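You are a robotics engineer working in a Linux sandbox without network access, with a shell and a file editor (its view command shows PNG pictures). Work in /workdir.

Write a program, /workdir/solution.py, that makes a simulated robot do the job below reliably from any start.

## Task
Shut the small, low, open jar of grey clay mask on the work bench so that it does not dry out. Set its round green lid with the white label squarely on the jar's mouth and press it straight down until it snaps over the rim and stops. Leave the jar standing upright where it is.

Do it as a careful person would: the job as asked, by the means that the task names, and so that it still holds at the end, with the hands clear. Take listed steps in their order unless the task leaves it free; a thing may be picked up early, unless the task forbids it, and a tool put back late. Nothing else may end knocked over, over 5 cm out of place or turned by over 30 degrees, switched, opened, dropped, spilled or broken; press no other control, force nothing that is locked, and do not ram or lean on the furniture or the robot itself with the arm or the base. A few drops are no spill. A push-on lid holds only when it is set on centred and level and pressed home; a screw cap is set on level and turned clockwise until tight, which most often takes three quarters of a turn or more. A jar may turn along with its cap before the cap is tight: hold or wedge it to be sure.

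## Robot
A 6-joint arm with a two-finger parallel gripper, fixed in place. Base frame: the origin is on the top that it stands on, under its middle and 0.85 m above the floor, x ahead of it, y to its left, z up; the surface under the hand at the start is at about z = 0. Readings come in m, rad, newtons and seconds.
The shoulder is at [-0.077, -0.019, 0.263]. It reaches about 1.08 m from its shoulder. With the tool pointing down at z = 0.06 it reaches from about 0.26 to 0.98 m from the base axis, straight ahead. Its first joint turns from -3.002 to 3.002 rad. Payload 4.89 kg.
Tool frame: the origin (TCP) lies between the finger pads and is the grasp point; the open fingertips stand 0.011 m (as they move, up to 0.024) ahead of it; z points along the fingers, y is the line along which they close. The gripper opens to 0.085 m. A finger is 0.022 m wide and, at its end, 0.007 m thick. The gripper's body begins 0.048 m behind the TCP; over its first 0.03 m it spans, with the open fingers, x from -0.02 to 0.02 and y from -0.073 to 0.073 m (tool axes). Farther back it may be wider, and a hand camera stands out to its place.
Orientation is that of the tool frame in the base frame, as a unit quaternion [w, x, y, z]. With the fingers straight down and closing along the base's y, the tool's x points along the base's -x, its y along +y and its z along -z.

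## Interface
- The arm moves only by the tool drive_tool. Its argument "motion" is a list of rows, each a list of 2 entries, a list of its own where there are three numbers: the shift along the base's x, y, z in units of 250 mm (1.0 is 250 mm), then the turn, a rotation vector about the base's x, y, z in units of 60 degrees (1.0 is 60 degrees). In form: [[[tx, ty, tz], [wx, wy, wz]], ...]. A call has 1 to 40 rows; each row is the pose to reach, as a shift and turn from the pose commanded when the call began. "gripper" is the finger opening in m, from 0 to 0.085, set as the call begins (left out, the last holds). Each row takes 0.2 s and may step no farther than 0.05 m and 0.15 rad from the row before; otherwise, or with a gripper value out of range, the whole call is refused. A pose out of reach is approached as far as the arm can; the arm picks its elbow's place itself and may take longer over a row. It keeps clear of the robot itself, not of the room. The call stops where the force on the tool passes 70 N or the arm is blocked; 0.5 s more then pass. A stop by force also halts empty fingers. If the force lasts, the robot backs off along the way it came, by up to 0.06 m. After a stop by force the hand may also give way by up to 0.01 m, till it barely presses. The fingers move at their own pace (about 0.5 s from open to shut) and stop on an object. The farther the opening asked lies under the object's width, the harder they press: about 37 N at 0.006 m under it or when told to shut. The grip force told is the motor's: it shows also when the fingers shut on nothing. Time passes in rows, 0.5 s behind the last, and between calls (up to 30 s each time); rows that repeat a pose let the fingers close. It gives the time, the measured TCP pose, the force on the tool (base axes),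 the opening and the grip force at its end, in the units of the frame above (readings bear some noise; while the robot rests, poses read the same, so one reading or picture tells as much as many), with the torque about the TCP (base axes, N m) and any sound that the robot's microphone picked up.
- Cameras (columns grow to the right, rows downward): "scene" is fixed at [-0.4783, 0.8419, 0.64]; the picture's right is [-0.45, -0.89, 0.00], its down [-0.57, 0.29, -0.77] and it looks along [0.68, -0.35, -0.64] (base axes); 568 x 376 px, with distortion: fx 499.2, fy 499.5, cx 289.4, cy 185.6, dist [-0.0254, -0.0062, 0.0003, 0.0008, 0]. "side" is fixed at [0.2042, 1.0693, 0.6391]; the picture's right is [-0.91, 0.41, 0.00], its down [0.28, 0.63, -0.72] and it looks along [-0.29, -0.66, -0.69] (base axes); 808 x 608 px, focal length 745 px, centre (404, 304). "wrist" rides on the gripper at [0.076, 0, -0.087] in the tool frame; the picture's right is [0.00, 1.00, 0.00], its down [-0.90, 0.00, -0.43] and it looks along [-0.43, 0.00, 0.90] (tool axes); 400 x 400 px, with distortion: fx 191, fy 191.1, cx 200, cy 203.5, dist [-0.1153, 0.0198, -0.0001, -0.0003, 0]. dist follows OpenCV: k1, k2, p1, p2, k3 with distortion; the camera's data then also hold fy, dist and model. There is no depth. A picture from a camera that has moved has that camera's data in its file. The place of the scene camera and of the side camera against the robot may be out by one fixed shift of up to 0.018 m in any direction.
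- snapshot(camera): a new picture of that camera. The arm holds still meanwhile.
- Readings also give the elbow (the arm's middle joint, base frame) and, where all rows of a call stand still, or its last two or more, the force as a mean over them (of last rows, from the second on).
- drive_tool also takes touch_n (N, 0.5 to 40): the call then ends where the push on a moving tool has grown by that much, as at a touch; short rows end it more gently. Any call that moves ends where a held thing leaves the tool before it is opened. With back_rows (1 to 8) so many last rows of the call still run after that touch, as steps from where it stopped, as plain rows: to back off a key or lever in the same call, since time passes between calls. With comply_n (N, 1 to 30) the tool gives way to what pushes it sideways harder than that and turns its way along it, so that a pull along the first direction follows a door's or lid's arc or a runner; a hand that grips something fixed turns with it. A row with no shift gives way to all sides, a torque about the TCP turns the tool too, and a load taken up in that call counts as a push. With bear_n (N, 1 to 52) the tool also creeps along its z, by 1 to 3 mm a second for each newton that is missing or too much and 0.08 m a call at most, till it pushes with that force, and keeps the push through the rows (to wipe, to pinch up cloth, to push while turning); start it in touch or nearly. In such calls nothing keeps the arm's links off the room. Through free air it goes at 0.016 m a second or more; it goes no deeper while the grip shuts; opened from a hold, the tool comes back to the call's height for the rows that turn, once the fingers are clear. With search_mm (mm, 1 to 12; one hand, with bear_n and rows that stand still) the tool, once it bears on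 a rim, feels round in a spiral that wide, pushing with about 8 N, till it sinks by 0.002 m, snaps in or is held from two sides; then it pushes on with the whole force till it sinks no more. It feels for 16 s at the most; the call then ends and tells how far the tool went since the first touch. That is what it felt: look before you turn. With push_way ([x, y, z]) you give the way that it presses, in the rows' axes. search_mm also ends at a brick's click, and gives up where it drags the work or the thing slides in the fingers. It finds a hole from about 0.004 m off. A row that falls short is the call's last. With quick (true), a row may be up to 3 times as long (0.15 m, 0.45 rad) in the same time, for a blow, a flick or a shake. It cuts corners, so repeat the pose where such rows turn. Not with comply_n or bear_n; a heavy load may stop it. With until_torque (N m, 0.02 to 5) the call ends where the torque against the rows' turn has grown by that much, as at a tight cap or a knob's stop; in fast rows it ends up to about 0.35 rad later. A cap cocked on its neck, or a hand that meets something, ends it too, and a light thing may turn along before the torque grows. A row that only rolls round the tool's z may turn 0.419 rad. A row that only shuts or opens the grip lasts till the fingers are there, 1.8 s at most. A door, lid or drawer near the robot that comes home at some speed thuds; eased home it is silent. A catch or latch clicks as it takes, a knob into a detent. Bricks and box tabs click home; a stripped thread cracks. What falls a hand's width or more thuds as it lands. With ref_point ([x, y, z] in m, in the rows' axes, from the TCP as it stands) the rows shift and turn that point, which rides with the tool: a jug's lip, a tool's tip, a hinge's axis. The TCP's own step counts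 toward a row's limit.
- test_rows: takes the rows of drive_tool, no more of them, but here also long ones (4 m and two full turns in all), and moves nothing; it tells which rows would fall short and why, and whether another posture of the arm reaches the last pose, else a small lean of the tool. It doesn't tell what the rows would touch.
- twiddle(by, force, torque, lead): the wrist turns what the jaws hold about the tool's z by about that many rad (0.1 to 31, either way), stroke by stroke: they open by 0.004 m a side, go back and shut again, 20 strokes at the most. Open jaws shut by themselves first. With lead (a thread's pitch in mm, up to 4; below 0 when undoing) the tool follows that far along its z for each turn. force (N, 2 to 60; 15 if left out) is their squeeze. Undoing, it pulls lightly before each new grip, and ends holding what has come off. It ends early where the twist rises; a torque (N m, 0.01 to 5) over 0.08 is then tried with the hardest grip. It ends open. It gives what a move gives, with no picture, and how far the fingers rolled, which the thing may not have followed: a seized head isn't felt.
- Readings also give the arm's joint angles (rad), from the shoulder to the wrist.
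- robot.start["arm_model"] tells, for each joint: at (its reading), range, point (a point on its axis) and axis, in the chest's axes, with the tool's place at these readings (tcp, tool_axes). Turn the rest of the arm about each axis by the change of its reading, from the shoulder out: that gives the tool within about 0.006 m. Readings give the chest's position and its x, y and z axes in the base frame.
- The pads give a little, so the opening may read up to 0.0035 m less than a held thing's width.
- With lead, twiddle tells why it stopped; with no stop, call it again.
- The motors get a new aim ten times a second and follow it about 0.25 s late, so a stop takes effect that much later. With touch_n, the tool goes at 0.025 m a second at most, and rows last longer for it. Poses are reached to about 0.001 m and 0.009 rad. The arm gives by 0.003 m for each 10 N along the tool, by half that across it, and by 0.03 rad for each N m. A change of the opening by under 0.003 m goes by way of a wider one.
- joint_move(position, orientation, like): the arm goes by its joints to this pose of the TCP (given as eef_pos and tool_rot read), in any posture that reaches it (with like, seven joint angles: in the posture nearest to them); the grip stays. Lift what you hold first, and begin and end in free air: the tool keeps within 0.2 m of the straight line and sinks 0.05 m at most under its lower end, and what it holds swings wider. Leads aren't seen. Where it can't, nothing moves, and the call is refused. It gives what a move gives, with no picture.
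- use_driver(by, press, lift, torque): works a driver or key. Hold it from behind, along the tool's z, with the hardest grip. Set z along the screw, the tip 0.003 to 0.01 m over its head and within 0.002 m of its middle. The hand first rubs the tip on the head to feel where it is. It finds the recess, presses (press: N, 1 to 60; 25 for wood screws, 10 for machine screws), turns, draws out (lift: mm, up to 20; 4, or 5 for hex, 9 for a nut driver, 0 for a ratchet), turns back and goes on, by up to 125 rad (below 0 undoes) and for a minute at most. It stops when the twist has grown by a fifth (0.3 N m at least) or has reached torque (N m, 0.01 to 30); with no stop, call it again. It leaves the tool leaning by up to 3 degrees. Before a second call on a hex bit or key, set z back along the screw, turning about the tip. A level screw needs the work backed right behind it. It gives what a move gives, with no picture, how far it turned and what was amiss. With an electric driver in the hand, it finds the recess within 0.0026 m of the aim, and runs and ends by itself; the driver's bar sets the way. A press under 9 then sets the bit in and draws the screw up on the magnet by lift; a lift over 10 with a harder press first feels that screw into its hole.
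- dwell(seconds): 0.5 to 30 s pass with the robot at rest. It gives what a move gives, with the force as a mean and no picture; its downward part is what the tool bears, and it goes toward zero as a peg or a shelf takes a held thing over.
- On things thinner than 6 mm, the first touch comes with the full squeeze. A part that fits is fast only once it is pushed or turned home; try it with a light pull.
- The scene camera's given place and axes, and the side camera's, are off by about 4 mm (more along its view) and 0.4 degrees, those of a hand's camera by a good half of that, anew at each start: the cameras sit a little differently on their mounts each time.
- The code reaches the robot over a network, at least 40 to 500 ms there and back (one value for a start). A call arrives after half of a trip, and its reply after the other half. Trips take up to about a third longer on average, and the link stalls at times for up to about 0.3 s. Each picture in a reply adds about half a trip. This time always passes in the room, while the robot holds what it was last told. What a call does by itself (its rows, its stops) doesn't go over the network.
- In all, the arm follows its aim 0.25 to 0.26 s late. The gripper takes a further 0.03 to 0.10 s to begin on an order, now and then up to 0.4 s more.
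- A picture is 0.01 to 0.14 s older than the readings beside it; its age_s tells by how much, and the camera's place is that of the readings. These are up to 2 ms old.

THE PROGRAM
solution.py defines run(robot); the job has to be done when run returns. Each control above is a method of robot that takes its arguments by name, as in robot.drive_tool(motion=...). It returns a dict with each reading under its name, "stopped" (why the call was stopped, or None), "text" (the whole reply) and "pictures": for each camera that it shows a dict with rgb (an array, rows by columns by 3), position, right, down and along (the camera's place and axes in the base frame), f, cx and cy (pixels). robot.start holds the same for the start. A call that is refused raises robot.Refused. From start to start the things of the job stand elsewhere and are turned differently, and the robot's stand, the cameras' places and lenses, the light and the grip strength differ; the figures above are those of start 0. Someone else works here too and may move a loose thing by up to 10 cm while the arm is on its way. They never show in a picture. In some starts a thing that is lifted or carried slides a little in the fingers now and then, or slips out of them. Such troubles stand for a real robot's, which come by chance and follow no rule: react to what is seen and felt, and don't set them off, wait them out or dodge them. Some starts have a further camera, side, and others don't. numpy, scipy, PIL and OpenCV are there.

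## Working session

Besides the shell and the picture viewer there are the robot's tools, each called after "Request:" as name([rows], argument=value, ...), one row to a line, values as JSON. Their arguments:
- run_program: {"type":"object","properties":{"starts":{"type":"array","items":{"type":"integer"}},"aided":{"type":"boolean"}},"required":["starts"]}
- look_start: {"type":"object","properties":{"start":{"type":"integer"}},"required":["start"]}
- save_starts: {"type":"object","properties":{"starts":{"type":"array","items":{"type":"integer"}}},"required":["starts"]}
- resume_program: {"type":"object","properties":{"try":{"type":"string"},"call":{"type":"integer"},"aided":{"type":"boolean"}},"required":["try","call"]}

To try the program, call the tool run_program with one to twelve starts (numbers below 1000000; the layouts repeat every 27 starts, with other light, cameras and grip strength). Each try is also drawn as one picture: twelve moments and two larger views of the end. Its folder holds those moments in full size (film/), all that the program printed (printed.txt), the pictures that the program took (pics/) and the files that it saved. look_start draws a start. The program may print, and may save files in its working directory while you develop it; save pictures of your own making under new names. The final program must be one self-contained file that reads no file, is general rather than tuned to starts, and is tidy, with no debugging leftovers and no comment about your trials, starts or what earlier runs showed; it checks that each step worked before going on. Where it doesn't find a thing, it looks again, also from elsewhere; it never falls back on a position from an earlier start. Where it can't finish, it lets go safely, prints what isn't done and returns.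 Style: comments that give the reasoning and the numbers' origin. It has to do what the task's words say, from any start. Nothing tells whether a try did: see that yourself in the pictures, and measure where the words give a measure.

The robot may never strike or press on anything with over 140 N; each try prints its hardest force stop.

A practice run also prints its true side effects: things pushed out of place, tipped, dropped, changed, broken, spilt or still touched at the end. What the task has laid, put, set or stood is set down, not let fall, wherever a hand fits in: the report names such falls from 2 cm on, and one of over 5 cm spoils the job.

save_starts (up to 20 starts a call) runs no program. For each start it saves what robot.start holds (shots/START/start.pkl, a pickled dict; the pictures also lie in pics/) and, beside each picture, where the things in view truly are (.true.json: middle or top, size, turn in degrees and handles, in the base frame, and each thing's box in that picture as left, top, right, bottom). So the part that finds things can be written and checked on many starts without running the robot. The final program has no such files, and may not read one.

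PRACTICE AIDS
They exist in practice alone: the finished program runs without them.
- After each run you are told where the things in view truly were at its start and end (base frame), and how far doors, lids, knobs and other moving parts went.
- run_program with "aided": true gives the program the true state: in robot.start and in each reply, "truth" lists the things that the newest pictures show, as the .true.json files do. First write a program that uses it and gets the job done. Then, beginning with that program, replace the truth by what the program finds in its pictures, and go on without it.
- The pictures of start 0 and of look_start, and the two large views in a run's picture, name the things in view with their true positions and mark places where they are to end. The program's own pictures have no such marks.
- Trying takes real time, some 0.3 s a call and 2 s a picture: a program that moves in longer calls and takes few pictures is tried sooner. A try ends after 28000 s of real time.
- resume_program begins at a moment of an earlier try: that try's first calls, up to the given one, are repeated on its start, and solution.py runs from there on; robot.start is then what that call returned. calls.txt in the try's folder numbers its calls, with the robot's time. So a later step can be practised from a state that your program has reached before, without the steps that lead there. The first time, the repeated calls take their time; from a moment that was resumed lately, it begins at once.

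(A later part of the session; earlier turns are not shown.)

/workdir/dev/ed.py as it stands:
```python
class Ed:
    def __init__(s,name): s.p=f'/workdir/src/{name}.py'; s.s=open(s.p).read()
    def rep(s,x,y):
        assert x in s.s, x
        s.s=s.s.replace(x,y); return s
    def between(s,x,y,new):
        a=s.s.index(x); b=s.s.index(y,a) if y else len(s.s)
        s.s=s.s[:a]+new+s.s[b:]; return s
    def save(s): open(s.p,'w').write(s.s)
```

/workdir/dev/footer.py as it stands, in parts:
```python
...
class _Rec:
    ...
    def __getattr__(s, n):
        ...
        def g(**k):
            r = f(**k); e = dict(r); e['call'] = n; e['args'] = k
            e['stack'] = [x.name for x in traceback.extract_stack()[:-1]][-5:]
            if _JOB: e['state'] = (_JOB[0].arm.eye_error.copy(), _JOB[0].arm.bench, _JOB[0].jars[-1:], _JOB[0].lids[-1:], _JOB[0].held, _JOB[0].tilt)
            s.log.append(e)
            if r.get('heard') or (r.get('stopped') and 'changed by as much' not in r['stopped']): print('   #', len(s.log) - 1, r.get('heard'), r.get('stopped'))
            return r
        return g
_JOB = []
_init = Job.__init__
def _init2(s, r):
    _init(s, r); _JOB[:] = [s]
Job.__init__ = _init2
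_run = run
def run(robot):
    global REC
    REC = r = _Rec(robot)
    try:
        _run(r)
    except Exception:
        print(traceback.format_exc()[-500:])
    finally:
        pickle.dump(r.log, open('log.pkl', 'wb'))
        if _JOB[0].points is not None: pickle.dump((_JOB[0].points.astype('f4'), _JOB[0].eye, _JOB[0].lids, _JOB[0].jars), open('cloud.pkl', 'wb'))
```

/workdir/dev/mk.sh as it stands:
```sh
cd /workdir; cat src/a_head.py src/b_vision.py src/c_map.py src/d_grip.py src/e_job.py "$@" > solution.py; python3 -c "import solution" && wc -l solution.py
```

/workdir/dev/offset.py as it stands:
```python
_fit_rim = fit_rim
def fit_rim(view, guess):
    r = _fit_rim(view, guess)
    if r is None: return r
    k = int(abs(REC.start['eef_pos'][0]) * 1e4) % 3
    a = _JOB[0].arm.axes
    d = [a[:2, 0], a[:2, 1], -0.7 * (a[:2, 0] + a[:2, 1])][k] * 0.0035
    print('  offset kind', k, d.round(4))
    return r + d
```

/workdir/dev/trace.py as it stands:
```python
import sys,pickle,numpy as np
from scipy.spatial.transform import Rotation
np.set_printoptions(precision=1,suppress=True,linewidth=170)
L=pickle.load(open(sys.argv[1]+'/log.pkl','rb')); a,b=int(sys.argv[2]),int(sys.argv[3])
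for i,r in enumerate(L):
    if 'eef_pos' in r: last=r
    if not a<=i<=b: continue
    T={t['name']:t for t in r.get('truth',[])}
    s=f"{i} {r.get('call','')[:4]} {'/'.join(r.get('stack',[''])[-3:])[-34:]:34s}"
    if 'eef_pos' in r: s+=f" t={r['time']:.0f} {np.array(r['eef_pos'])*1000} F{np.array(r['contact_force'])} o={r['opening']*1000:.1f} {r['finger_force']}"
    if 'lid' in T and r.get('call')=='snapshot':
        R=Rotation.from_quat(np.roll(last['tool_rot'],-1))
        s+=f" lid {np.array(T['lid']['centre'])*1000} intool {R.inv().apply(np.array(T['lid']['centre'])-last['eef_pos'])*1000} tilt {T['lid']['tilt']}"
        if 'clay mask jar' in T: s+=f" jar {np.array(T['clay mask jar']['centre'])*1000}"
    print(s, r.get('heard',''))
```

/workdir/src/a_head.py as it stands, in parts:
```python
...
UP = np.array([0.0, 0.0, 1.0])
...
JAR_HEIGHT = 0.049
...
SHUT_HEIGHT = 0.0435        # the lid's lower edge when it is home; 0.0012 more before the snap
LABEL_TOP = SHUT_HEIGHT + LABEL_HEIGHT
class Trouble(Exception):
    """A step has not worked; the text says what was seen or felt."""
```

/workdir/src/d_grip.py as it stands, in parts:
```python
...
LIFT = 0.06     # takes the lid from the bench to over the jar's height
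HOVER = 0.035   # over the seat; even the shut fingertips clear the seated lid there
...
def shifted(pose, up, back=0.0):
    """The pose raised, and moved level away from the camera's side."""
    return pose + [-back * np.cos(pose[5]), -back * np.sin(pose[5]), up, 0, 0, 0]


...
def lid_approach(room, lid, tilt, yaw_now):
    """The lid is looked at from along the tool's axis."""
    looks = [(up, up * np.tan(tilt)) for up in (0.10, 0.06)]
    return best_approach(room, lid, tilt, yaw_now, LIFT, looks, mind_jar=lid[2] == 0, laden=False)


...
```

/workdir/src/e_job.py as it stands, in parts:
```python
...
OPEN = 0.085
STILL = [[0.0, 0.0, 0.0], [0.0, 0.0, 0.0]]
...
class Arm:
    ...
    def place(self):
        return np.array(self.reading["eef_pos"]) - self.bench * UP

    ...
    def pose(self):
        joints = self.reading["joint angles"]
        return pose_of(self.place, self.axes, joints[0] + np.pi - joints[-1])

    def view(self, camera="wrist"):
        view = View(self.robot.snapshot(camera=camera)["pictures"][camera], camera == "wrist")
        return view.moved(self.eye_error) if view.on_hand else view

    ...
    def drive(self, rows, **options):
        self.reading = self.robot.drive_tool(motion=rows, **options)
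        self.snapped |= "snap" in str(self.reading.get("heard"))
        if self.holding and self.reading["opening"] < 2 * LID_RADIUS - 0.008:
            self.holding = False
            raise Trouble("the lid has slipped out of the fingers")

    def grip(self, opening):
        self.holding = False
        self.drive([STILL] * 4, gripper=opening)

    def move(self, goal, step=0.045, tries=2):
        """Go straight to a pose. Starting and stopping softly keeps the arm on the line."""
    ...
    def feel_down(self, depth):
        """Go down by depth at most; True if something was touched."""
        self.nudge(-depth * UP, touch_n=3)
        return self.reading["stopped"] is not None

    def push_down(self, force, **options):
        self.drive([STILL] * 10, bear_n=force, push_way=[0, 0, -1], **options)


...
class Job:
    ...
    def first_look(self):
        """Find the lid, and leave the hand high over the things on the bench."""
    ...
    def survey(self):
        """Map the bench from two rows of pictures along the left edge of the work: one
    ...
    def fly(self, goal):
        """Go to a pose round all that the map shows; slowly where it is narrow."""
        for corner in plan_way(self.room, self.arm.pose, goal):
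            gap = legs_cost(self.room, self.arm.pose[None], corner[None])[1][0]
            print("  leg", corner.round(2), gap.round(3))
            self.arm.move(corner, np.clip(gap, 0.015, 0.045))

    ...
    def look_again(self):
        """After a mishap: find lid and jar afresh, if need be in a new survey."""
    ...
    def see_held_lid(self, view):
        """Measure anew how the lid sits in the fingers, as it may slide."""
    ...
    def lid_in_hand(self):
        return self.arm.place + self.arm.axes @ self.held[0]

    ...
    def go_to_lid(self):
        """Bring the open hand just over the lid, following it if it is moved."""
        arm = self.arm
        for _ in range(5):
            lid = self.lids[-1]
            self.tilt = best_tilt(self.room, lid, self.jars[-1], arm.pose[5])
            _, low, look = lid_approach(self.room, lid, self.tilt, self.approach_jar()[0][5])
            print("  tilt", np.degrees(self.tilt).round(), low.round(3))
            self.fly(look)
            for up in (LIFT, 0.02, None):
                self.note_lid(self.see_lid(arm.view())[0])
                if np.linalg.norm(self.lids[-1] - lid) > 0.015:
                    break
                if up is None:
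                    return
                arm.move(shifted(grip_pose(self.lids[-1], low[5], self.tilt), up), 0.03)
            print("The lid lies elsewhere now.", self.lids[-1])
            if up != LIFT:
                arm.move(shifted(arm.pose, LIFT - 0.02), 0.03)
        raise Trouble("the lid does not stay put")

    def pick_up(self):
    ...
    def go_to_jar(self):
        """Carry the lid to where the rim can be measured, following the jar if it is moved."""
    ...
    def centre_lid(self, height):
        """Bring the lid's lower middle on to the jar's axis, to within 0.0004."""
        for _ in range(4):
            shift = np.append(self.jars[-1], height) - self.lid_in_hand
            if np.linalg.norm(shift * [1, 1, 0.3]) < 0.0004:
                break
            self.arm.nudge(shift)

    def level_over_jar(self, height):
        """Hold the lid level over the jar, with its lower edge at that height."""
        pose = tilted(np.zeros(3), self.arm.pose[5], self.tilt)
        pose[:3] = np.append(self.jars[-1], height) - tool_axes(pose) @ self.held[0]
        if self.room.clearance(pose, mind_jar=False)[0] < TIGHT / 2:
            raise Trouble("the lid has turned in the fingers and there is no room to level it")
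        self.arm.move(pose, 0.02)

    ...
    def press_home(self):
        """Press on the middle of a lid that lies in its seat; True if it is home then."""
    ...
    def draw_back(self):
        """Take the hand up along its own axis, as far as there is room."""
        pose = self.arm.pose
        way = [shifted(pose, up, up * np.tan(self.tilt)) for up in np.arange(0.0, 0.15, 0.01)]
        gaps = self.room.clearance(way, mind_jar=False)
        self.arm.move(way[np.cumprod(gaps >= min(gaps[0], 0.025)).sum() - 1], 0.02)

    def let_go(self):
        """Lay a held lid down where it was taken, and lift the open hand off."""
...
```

```bash
cd /workdir && cat > /tmp/e1.py <<'EOF'
import sys; sys.path.insert(0,'dev')
from ed import Ed
e=Ed('e_job')
e.rep('''    def push_down(self, force, **options):
        self.drive([STILL] * 10, bear_n=force, push_way=[0, 0, -1], **options)
''','''    def push_down(self, force):
        self.drive([STILL] * 10, bear_n=force, push_way=[0, 0, -1])

    def lever(self, point):
        """The level way from a point to where the upward force on the tool acts."""
        force = np.array(self.reading["contact_force"])
        torque = self.reading["wrist_torque"] - np.cross(point - self.place, force)
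        return np.cross(UP, torque)[:2] / max(force[2], 1.0)
''')
e.rep('''        self.held = None    # the lid's lower middle and its normal, in tool axes
''','''        self.held = None    # the lid's lower middle and its normal, in tool axes
        self.aim = np.zeros(2)  # from the jar's axis as seen to its axis as felt
''')
e.rep('''shift = np.append(self.jars[-1], height) - self.lid_in_hand''','''shift = np.append(self.jars[-1] + self.aim, height) - self.lid_in_hand''')
e.between('''    def set_on(self):''','''    def press_home''','''    def push_on(self):
        """Lower the lid by touch and push it; True if it has gone over the rim."""
        arm = self.arm
        touched = arm.feel_down(self.lid_in_hand[2] - SHUT_HEIGHT + 0.004)
        print("  touch", touched, ((self.lid_in_hand - [*self.jars[-1], 0]) * 1000).round(1), (arm.lever(self.lid_in_hand) * 1000).round(1), arm.reading["contact_force"])
        if not touched:
            return False
        if self.lid_in_hand[2] > SHUT_HEIGHT + 0.003:
            # Its edge stands on the rim, on the side to which it must go. A hard push
            # would cock it and drag the jar; a light one shows that side.
            arm.push_down(7)
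            lever = arm.lever(self.lid_in_hand)
            print("  lever", (lever * 1000).round(1), ((self.lid_in_hand - [*self.jars[-1], 0]) * 1000).round(1), arm.reading["contact_force"])
            if np.linalg.norm(lever) > 0.010:
                self.aim += 0.002 * lever / np.linalg.norm(lever)
                return arm.snapped
        arm.push_down(18)
        print("  push", ((self.lid_in_hand - [*self.jars[-1], 0]) * 1000).round(1), arm.snapped)
        return arm.snapped or self.lid_in_hand[2] < SHUT_HEIGHT + 0.0017

    def set_on(self):
        """Put the lid on the jar, let go and lift the hand off."""
        arm = self.arm
        for _ in range(4):
            self.go_to_jar()
            self.level_over_jar(SHUT_HEIGHT + HOVER)
            for _ in range(3):
                tilt = self.tilt
                self.level_over_jar(JAR_HEIGHT + 0.010)
                self.see_held_lid(arm.view())
                if self.tilt == tilt:
                    break
            self.centre_lid(JAR_HEIGHT + 0.003)
            if self.push_on():
                arm.grip(OPEN)
            arm.move(shifted(arm.pose, HOVER), 0.02)
            if not arm.holding:
                return
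        raise Trouble("the lid does not go over the rim")

''')
e.rep('''                home = arm.place[2] - depth < LABEL_TOP + 0.0003
                if home and arm.snapped:
                    break
''','''                proud = arm.place[2] - depth - LABEL_TOP
                home = proud < 0.0003
                # A cocked lid stands 0.003 proud, and more force would only jam it.
                if home and arm.snapped or proud > 0.002:
                    break
''')
e.between('''    def let_go(self):''',None,'''    def let_go(self):
        """Lay a held lid down where it was taken, and lift the open hand off."""
        arm = self.arm
        if arm.holding and self.spot is not None and not arm.snapped:
            low = lid_approach(self.room, self.spot, self.tilt, arm.pose[5])[1]
            if low is not None:
                with self.reporting():
                    self.fly(shifted(low, LIFT))
        with self.reporting():
            # A call's 40 rows reach down by 0.195.
            while arm.holding and self.lid_in_hand[2] > 0 and not arm.feel_down(0.1):
                pass
        with self.reporting():
            arm.grip(OPEN)
            arm.move(shifted(arm.pose, max(0.0, 0.095 - arm.place[2])), 0.02)

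    def attempt(self):
        if self.room is None:
            self.first_look()
            self.survey()
        else:
            self.look_again()
        self.go_to_lid()
        on_jar = self.lids[-1][2] > 0
        if not (on_jar and self.press_home()):
            if on_jar and self.arm.snapped:
                # A lid that has snapped would take the jar along if it were lifted.
                raise Trouble("the lid has snapped on, but it does not feel home")
            self.pick_up()
            self.set_on()
            if not self.press_home():
                raise Trouble("the lid is not home")

    @contextlib.contextmanager
    def reporting(self):
        """Print what goes wrong within, and carry on behind it."""
        try:
            yield
        except (Trouble, self.arm.robot.Refused) as trouble:
            print(f"Trouble: {trouble}.")


def run(robot):
    job = Job(robot)
    for _ in range(6):
        with job.reporting():
            job.attempt()
            break
        job.let_go()
    else:
        print("Not done: the lid is not pressed home on the jar.")
        return
    with job.reporting():
        job.draw_back()
    print("The jar is shut.")
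''')
e.save()
Ed('a_head').rep('import copy\n','import contextlib\nimport copy\n').save()
EOF
python3 /tmp/e1.py && sh dev/mk.sh dev/footer.py dev/offset.py
```

```text
1131 solution.py
```

Request:
run_program(starts=[4,5,8], aided=true)

```text
start 4: the program ran to its end; ended at 146 s after 90 calls; force stops 0; side effects: none; picture: runs/012_start4/film.png
truly, at the start (base frame, m): clay mask jar middle [-0.009, 0.555, 0.025], turned -155.0 degrees; lid middle [0.02, 0.87, 0.005], turned -90.0 degrees
truly, at the end (base frame, m): clay mask jar middle [-0.01, 0.556, 0.025], turned -154.0 degrees; lid middle [-0.01, 0.556, 0.048], turned -86.0 degrees; open refill pouch middle [0.25, 0.62, 0.126], turned 82.0 degrees; spray nozzle middle [0.24, 0.802, 0.27], turned to 90.0 degrees (shut 0.0, open 90.0); trigger middle [0.24, 0.817, 0.238], turned to -0.0 degrees (shut 0.0, open 19.0); measuring jug middle [0.29, 0.43, 0.073], turned -120.0 degrees; spray head middle [0.24, 0.85, 0.149], turned -90.0 degrees; middle bench drawer middle [0.071, 0.68, -0.138], slid to 0.0 (shut 0.0, open 0.34); spray bottle middle [0.24, 0.85, 0.119], turned -90.0 degrees
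truly, parts that move: spray nozzle turns from 0 (shut) to 90 (open) degrees: 90 at the start, 90 to 90 on the way, 90 at the end; trigger turns from 0 (shut) to 19 (open) degrees: -0 at the start, -0 to -0 on the way, -0 at the end; middle bench drawer slides from 0 (shut) to 340 (open) mm: 0 at the start, 0 to 0 on the way, 0 at the end; left bench drawer slides from 0 (shut) to 340 (open) mm: 0 at the start, 0 to 0 on the way, 0 at the end
  mount [-0.8 -1.3  0.8]
  tilt 0.0 [0.018 0.867 0.016 0.    0.    3.261]
  leg [0.02 0.87 0.12 0.   0.   3.26] 0.076
  bench -0.0001 lid z 0.0005 0.071
  held [-0.4 -0.1 16.2] [-0.3  0. ]
  leg [0.05 0.57 0.09 0.   0.   3.34] 0.02
  held [-0.6 -0.4 16. ] [-0.4  0.6]
  rim r 31.7 n 118
  offset kind 1 [-0.0007  0.0034]
  held [-0.4 -0.  16.3] [-0.2 -0.3]
  touch True [ 0.4 -0.3 48.9] [  2.4 -22.4] [-0.2, -0.2, 1.2]
  lever [  3.6 -27.1] [ 0.4 -0.  48.7] [0.0, -1.5, 7.6]
  leg [0.02 0.56 0.12 0.   0.01 3.33] 0.024
  leg [0.05 0.57 0.09 0.   0.   3.34] 0.023
  held [-0.4 -0.3 16.2] [-0.1  0.3]
  rim r 31.7 n 116
  offset kind 1 [-0.0007  0.0034]
  held [-0.8 -0.4 16.5] [-0.7  0.1]
  touch True [ 0.7 -1.4 48.5] [-44.7  -8.9] [0.5, 0.0, 1.1]
  lever [  3.7 -32.1] [ 1.1 -1.7 48.3] [-0.8, 0.2, 7.2]
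  leg [ 0.03  0.56  0.12 -0.    0.01  3.35] 0.023
  leg [0.05 0.57 0.09 0.   0.   3.34] 0.024
  held [-0.8  0.1 16.6] [ 0.2 -0.3]
  rim r 31.7 n 119
  offset kind 1 [-0.0007  0.0034]
  held [-0.4  0.  16.3] [-0.2  0.1]
  touch True [ 0.5 -3.4 48.4] [-3.  15.2] [0.2, 0.3, -0.5]
  lever [-1.9 -1.4] [-0.2 -4.  44.4] [-0.6, -1.9, 7.0]
   # 77 snap None
  push [-0.  -3.3 43. ] True
  top 0.0523 [-0.9, -4.6, 27.1] True
  lid [-0.5 -2.8 43.5] [-0.3  0.1]
The jar is shut.

start 5: the program ran to its end; ended at 333 s after 242 calls; force stops 0; side effects: none; picture: runs/012_start5/film.png
truly, at the start (base frame, m): clay mask jar middle [0.048, 0.501, 0.025], turned -177.0 degrees; spray nozzle middle [0.24, 0.752, 0.27], turned to 90.0 degrees (shut 0.0, open 90.0); open refill pouch middle [0.25, 0.57, 0.126], turned 82.0 degrees; trigger middle [0.24, 0.766, 0.238], turned to -0.0 degrees (shut 0.0, open 19.0); spray head middle [0.24, 0.799, 0.149], turned -90.0 degrees; spray bottle middle [0.24, 0.8, 0.119], turned -90.0 degrees; lid middle [0.02, 0.82, 0.005], turned -90.0 degrees; measuring jug middle [0.29, 0.38, 0.073], turned -120.0 degrees; vial cap middle [0.369, 0.7, 0.054], turned -90.0 degrees; oil vial middle [0.369, 0.7, 0.029], turned -90.0 degrees; middle bench drawer middle [0.072, 0.63, -0.138], slid to 0.0 (shut 0.0, open 0.34); plastic tumbler middle [0.47, 0.52, 0.046], turned -90.0 degrees
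truly, at the end (base frame, m): clay mask jar middle [0.048, 0.503, 0.025], turned -177.0 degrees; lid middle [0.048, 0.503, 0.048], turned -90.0 degrees; open refill pouch middle [0.25, 0.57, 0.126], turned 82.0 degrees; spray nozzle middle [0.24, 0.752, 0.27], turned to 90.0 degrees (shut 0.0, open 90.0); measuring jug middle [0.29, 0.38, 0.073], turned -120.0 degrees; trigger middle [0.24, 0.766, 0.238], turned to -0.0 degrees (shut 0.0, open 19.0); spray head middle [0.24, 0.799, 0.149], turned -90.0 degrees; spray bottle middle [0.24, 0.8, 0.119], turned -90.0 degrees; middle bench drawer middle [0.072, 0.63, -0.138], slid to 0.0 (shut 0.0, open 0.34); vial cap middle [0.369, 0.7, 0.054], turned -90.0 degrees; oil vial middle [0.369, 0.7, 0.029], turned -90.0 degrees
truly, parts that move: spray nozzle turns from 0 (shut) to 90 (open) degrees: 90 at the start, 90 to 90 on the way, 90 at the end; trigger turns from 0 (shut) to 19 (open) degrees: -0 at the start, -0 to -0 on the way, -0 at the end; middle bench drawer slides from 0 (shut) to 340 (open) mm: 0 at the start, 0 to 0 on the way, 0 at the end; shower gel bottle flip lid turns from 0 (shut) to 150 (open) degrees: -0 at the start, -0 to -0 on the way, -0 at the end; junior shampoo bottle flip lid turns from 0 (shut) to 150 (open) degrees: -0 at the start, -0 to -0 on the way, -0 at the end; left bench drawer slides from 0 (shut) to 340 (open) mm: 0 at the start, 0 to 0 on the way, 0 at the end; right bench drawer slides from 0 (shut) to 340 (open) mm: 0 at the start, 0 to 0 on the way, 0 at the end
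.09 0.   0.   2.19] 0.023
  held [-0.1 -0.5 16.1] [-1.4  2.2]
  rim r 31.9 n 120
  offset kind 0 [-0.002   0.0028]
  held [ 0.2 -0.3 16.5] [-1.1  1.9]
  touch True [ 0.3 -2.7 49.2] [23.8 42.1] [0.3, -0.8, 1.5]
  lever [21.2 13.1] [ 1.  -1.5 48.7] [1.2, -1.3, 7.7]
  leg [ 0.05  0.5   0.11  0.   -0.    2.19] 0.025
  leg [ 0.08  0.46  0.11 -0.    0.    2.19] 0.034
  leg [0.08 0.45 0.09 0.   0.   2.19] 0.023
  held [ 0.4 -0.4 16.3] [-1.1  2.3]
  rim r 31.8 n 118
  offset kind 0 [-0.002   0.0028]
  held [ 0.3 -0.5 16.5] [-1.2  2.3]
  touch True [ 2.4 -2.2 48.5] [ -2.8 -78.1] [0.2, 0.5, 0.9]
  lever [-29.4 -25.5] [ 1.6 -1.  48.2] [0.1, -0.7, 5.4]
  leg [ 0.05  0.5   0.11 -0.   -0.    2.17] 0.024
  leg [ 0.08  0.46  0.11 -0.   -0.    2.2 ] 0.034
  leg [0.08 0.45 0.09 0.   0.   2.19] 0.023
  held [ 0.2 -0.6 16.2] [-1.3  2.3]
  rim r 31.7 n 119
  offset kind 0 [-0.0021  0.0028]
  held [ 0.3 -0.6 16.4] [-1.3  2.3]
  touch True [ 1.6 -2.2 47.5] [ 2.8 -1.9] [-0.2, -0.5, -0.8]
  lever [-9.3 17.5] [ 1.7 -2.4 44.5] [0.7, -0.5, 6.2]
Trouble: the lid does not go over the rim.
  leg [0.05 0.51 0.11 0.01 0.   2.18] 0.021
  leg [0.02 0.82 0.08 0.   0.   2.21] 0.035
  tilt 0.0 [0.02  0.822 0.016 0.    0.    2.212]
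  leg [0.02 0.82 0.12 0.   0.   2.21] 0.054
  bench 0.0003 lid z -0.0001 0.0713
  held [ 0.4 -0.5 15.8] [-0.2  0.3]
  leg [0.1  0.46 0.12 0.   0.01 2.21] 0.033
  leg [0.1  0.44 0.09 0.   0.   2.16] 0.024
  held [ 0.5 -0.6 15.7] [ 0.  -0.2]
  rim r 31.8 n 120
  offset kind 0 [-0.0019  0.0029]
  held [ 0.5 -0.5 15.6] [-0.3  0.2]
  touch True [-0.  -0.9 48.9] [-14.7   0. ] [0.3, 0.0, -0.1]
  lever [ -0.3 -26.7] [ 0.1 -0.3 47.7] [0.3, -1.4, 4.8]
  leg [ 0.05  0.5   0.11 -0.    0.    2.14] 0.024
  leg [ 0.08  0.46  0.11  0.   -0.    2.18] 0.034
  leg [0.08 0.45 0.09 0.   0.   2.19] 0.023
  held [-0.  -0.4 15.7] [-3.4  3.5]
  rim r 31.7 n 117
  offset kind 0 [-0.002   0.0028]
  held [ 0.1 -0.4 15.3] [-0.5 -0.1]
  touch True [ 0.3 -2.4 49.4] [-27.9  12.6] [-0.1, -0.2, 0.5]
  lever [27.8  8.2] [ 0.6 -1.8 48.1] [-1.0, -1.1, 6.2]
  leg [0.05 0.5  0.11 0.07 0.05 2.17] 0.022
  leg [0.08 0.45 0.11 0.08 0.06 2.18] 0.034
  leg [0.09 0.45 0.1  0.07 0.05 2.19] 0.025
  held [-0.2 -0.5 15.7] [-2.5  1.6]
  rim r 31.7 n 120
  offset kind 0 [-0.002   0.0028]
  held [-0.  -0.3 15.3] [-3.3  1.6]
  touch True [ 2.2 -2.7 46.4] [-10.2  -5.3] [0.5, -0.2, 1.6]
   # 229 snap None
  push [ 1.8 -2.2 43.6] True
  top 0.0515 [-2.0, -3.8, 27.6] True
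  lid [ 2.1 -1.6 44.4] [ 0.3 -0.2]
The jar is shut.

start 8: the program ran to its end; ended at 166 s after 120 calls; force stops 0; side effects: none; picture: runs/012_start8/film.png
truly, at the start (base frame, m): clay mask jar middle [0.128, 0.467, 0.025], turned 40.0 degrees; spray nozzle middle [0.24, 0.752, 0.27], turned to 90.0 degrees (shut 0.0, open 90.0); trigger middle [0.24, 0.766, 0.238], turned to -0.0 degrees (shut 0.0, open 19.0); spray head middle [0.24, 0.799, 0.149], turned -90.0 degrees; lid middle [0.02, 0.82, 0.005], turned -90.0 degrees; open refill pouch middle [0.25, 0.57, 0.126], turned 82.0 degrees; spray bottle middle [0.24, 0.8, 0.119], turned -90.0 degrees
truly, at the end (base frame, m): clay mask jar middle [0.13, 0.467, 0.025], turned 39.0 degrees; lid middle [0.13, 0.467, 0.048], turned -105.0 degrees; open refill pouch middle [0.25, 0.57, 0.126], turned 82.0 degrees; measuring jug middle [0.29, 0.38, 0.073], turned -120.0 degrees; spray nozzle middle [0.24, 0.752, 0.27], turned to 90.0 degrees (shut 0.0, open 90.0); trigger middle [0.24, 0.766, 0.238], turned to -0.0 degrees (shut 0.0, open 19.0); spray head middle [0.24, 0.799, 0.149], turned -90.0 degrees; spray bottle middle [0.24, 0.8, 0.119], turned -90.0 degrees; plastic tumbler middle [0.47, 0.52, 0.046], turned -90.0 degrees; middle bench drawer middle [0.072, 0.63, -0.138], slid to 0.0 (shut 0.0, open 0.34)
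truly, parts that move: spray nozzle turns from 0 (shut) to 90 (open) degrees: 90 at the start, 90 to 90 on the way, 90 at the end; trigger turns from 0 (shut) to 19 (open) degrees: -0 at the start, -0 to -0 on the way, -0 at the end; shower gel bottle flip lid turns from 0 (shut) to 150 (open) degrees: -0 at the start, -0 to -0 on the way, -0 at the end; junior shampoo bottle flip lid turns from 0 (shut) to 150 (open) degrees: -0 at the start, -0 to -0 on the way, -0 at the end; middle bench drawer slides from 0 (shut) to 340 (open) mm: 0 at the start, 0 to 0 on the way, 0 at the end; left bench drawer slides from 0 (shut) to 340 (open) mm: 0 at the start, 0 to 0 on the way, 0 at the end
  mount [ 0.  -2.1 -1.5]
  tilt 0.0 [0.02  0.819 0.016 0.    0.    1.911]
  leg [0.02 0.82 0.12 0.   0.   1.91] 0.072
  bench 0.0001 lid z -0.0008 0.0716
  held [-0.3  0.5 16.2] [-0.4  0.6]
  leg [ 0.07  0.64  0.08 -0.02 -0.01  1.75] 0.037
  leg [ 0.12  0.43  0.13  0.   -0.01  1.6 ] 0.033
  leg [0.13 0.4  0.09 0.   0.   1.56] 0.023
  held [-0.5  0.5 16.4] [0.3 0.4]
  rim r 31.7 n 120
  offset kind 2 [-0.0025 -0.0024]
  held [-0.4  0.5 16.3] [-0.2  0.1]
  touch True [ 0.3 -0.5 48.9] [48. -8.] [-1.1, 0.1, 1.4]
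  lever [17.6  2.9] [ 0.6  0.4 48.8] [-1.4, -2.0, 9.0]
  leg [ 0.13  0.42  0.12  0.   -0.    1.56] 0.024
  leg [0.13 0.4  0.09 0.   0.   1.57] 0.024
  held [-0.2  0.6 16.4] [-0.2  0.5]
  rim r 31.7 n 119
  offset kind 2 [-0.0025 -0.0024]
  held [ 0.   0.6 16.5] [0.  0.1]
  touch True [ 2.3  1.  48.5] [18.2 11.6] [-0.5, -0.1, 0.1]
  lever [23.1 18.5] [ 2.6  1.4 47.7] [0.1, 0.0, 7.5]
  leg [0.13 0.43 0.12 0.02 0.   1.58] 0.023
  leg [0.13 0.4  0.09 0.   0.   1.57] 0.024
  held [ 0.1  0.5 16.3] [ 0.5 -1.8]
  rim r 31.7 n 120
  offset kind 2 [-0.0024 -0.0025]
  held [-0.3  0.5 16. ] [ 0.3 -1.4]
  touch True [ 3.5  1.7 49. ] [-12.8 -21.6] [0.8, 0.1, 0.1]
  lever [  9.9 -17.9] [ 3.6  2.2 44.9] [-1.1, -1.3, 6.5]
  leg [0.13 0.46 0.11 0.   0.   1.56] 0.021
  leg [ 0.13  0.41  0.11  0.   -0.01  1.55] 0.034
  leg [0.13 0.4  0.09 0.   0.   1.57] 0.024
  held [-0.1  0.2 16.7] [-0.1 -1.4]
  rim r 31.7 n 120
  offset kind 2 [-0.0024 -0.0025]
  held [-0.2  0.3 18.7] [ 0.4 -1.7]
  touch True [ 4.1 -0.6 45.5] [-20.4  -6.7] [-0.4, 0.6, 1.6]
  push [ 4.5  1.  44.7] False
Trouble: the lid is not home.
  tilt 0.0 [0.131 0.466 0.064 0.    0.    1.56 ]
  leg [0.13 0.47 0.16 0.   0.   1.56] 0.027
   # 115 snap None
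  top 0.0521 [-0.9, -4.1, 27.8] True
  lid [ 3.5  2.8 43.9] [-0.   0.1]
The jar is shut.
```

```bash
cd /workdir && python3 dev/trace.py runs/012_start8 96 120 | cut -c1-230
```

```text
96 driv set_on/grip/drive                  t=139 [131.5 465.9  64.3] F[-0.7 -0.2  0. ] o=84.7 0.0 
97 driv set_on/move/drive                  t=141 [130.9 465.8  92.2] F[ 0.7  0.  -1.2] o=84.7 0.1 
98 driv move/move/drive                    t=142 [131.9 465.   98.9] F[-0.1  0.3  0.4] o=84.7 0.0 
99 snap attempt/press_home/view            lid [131. 465.  52.] intool [-0.1 -0.3 46.9] tilt 7 jar [129. 467.  25.] 
100 driv let_go/grip/drive                  t=143 [131.8 465.2  99. ] F[0.6 0.3 0.6] o=84.7 0.1 
101 driv let_go/move/drive                  t=144 [131.8 465.2  99. ] F[ 0.1  0.2 -0.3] o=84.7 0.1 
102 snap look_again/views/view              lid [131. 465.  52.] intool [-0.3 -0.2 47. ] tilt 7 jar [129. 467.  25.] 
103 snap look_again/views/view              lid [131. 465.  52.] intool [-0.3 -0.2 47. ] tilt 7 jar [129. 467.  25.] 
104 snap look_again/views/view              lid [131. 465.  52.] intool [-0.3 -0.2 47. ] tilt 7 jar [129. 467.  25.] 
105 driv fly/move/drive                     t=149 [131.4 466.5 163.2] F[0.9 0.4 0. ] o=84.7 0.1 
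106 snap attempt/go_to_lid/view             lid [131. 465.  52.] intool [ -1.7   0.1 111.2] tilt 7 jar [129. 467.  25.] 
107 driv go_to_lid/move/drive               t=151 [131.5 467.1 125.7] F[-0.1  0.   0.3] o=84.7 0.0 
108 snap attempt/go_to_lid/view             lid [131. 465.  52.] intool [-2.5 -0.5 73.7] tilt 7 jar [129. 467.  25.] 
109 driv go_to_lid/move/drive               t=152 [131.6 466.3  84.3] F[-0.2  0.3 -0.9] o=84.7 0.0 
110 snap attempt/go_to_lid/view             lid [131. 465.  52.] intool [-1.2 -0.8 32.3] tilt 7 jar [129. 467.  25.] 
111 snap attempt/press_home/view            lid [131. 465.  52.] intool [-1.2 -0.8 32.3] tilt 7 jar [129. 467.  25.] 
112 driv press_home/grip/drive              t=155 [131.5 466.2  84.3] F[-1.2  0.3  0. ] o=0.0 27.9 
113 driv press_home/nudge/drive             t=156 [131.5 466.2  84.3] F[ 0.1  0.4 -0.3] o=0.0 27.6 
114 driv feel_down/nudge/drive              t=157 [131.2 466.4  81.7] F[-0.3  0.3  0.8] o=0.0 27.1 
115 driv press_home/push_down/drive         t=159 [131.5 467.1  76.3] F[-0.9 -4.1 27.8] o=0.0 27.6 snap
116 driv press_home/move/drive              t=160 [131.3 466.8  86.6] F[ 0.9 -1.  -1.2] o=0.0 27.0 
117 driv move/move/drive                    t=161 [131.3 466.7  96.5] F[0.5 0.5 0.4] o=0.0 27.6 
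118 driv press_home/grip/drive              t=163 [131.3 466.7  96.4] F[-0.6 -0.6 -0.1] o=85.2 0.0 
119 snap attempt/press_home/view            lid [130. 467.  48.] intool [ 0.5 -1.6 48.4] tilt 0 jar [130. 467.  25.] 
120 driv draw_back/move/drive               t=166 [131.3 467.1 236.7] F[-0.6 -0.6  0.5] o=85.2 0.0 
```

```bash
cd /workdir && cat > /tmp/e2.py <<'EOF'
import sys,re; sys.path.insert(0,'dev')
from ed import Ed
e=Ed('e_job')
e.between('''    def push_on(self):''','''    def set_on''','''    def push_on(self):
        """Lower the lid by touch and push it; True if it has gone over the rim."""
        arm = self.arm
        over_rim = (SHUT_HEIGHT + JAR_HEIGHT) / 2
        touched = arm.feel_down(self.lid_in_hand[2] - SHUT_HEIGHT + 0.004)
        print("  touch", touched, ((self.lid_in_hand - [*self.jars[-1], 0]) * 1000).round(1))
        if not touched:
            return False
        if self.lid_in_hand[2] > over_rim:
            # Its edge stands on the rim, on the side to which it must go. A hard push
            # would cock it and drag the jar; a light one seats it or shows that side.
            arm.push_down(7)
            lever = arm.lever(self.lid_in_hand)
            print("  lever", (lever * 1000).round(1), ((self.lid_in_hand - [*self.jars[-1], 0]) * 1000).round(1), arm.reading["contact_force"])
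            if self.lid_in_hand[2] > over_rim and np.linalg.norm(lever) > 0.012:
                self.aim += 0.002 * lever / np.linalg.norm(lever)
                return arm.snapped
        arm.push_down(18)
        print("  push", ((self.lid_in_hand - [*self.jars[-1], 0]) * 1000).round(1), arm.snapped)
        if not arm.snapped:
            self.see_held_lid(arm.view())
        return arm.snapped or self.lid_in_hand[2] < over_rim

''')
e.rep('''        for _ in range(4):
            self.go_to_jar()''','''        for _ in range(5):
            self.go_to_jar()''')
e.save()
for n in ('e_job','b_vision'):
    e=Ed(n); e.s=e.s.replace('print("  ','dbg("  '); e.save()
s=open('dev/footer.py').read()
s=s.replace("_JOB = []\n","_JOB = []\n_DBG = []\ndef dbg(*a):\n    _DBG.append('%3d ' % (len(REC.log) - 1) + ' '.join(map(str, a)))\n_print = print\ndef print(*a):\n    dbg(*a); _print(*a)\n")
s=s.replace("        pickle.dump(r.log,","        open('dbg.txt', 'w').write('\\n'.join(_DBG) + '\\n')\n        pickle.dump(r.log,")
s=s.replace("if r.get('heard') or (r.get('stopped') and 'changed by as much' not in r['stopped']): print(","if r.get('heard') or (r.get('stopped') and 'changed by as much' not in r['stopped']): dbg(")
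open('dev/footer.py','w').write(s)
EOF
python3 /tmp/e2.py && sh dev/mk.sh dev/footer.py && cat dev/footer.py
```

```text
1132 solution.py


# ---- development only
import pickle, traceback
class _Rec:
    def __init__(s, r):
        s._r = r; s.start = r.start; s.Refused = r.Refused; s.log = [dict(r.start)]
    def __getattr__(s, n):
        f = getattr(s._r, n)
        def g(**k):
            r = f(**k); e = dict(r); e['call'] = n; e['args'] = k
            e['stack'] = [x.name for x in traceback.extract_stack()[:-1]][-5:]
            if _JOB: e['state'] = (_JOB[0].arm.eye_error.copy(), _JOB[0].arm.bench, _JOB[0].jars[-1:], _JOB[0].lids[-1:], _JOB[0].held, _JOB[0].tilt)
            s.log.append(e)
            if r.get('heard') or (r.get('stopped') and 'changed by as much' not in r['stopped']): dbg('   #', len(s.log) - 1, r.get('heard'), r.get('stopped'))
            return r
        return g
_JOB = []
_DBG = []
def dbg(*a):
    _DBG.append('%3d ' % (len(REC.log) - 1) + ' '.join(map(str, a)))
_print = print
def print(*a):
    dbg(*a); _print(*a)
_init = Job.__init__
def _init2(s, r):
    _init(s, r); _JOB[:] = [s]
Job.__init__ = _init2
_run = run
def run(robot):
    global REC
    REC = r = _Rec(robot)
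    try:
        _run(r)
    except Exception:
        print(traceback.format_exc()[-500:])
    finally:
        open('dbg.txt', 'w').write('\n'.join(_DBG) + '\n')
        pickle.dump(r.log, open('log.pkl', 'wb'))
        if _JOB[0].points is not None: pickle.dump((_JOB[0].points.astype('f4'), _JOB[0].eye, _JOB[0].lids, _JOB[0].jars), open('cloud.pkl', 'wb'))
```

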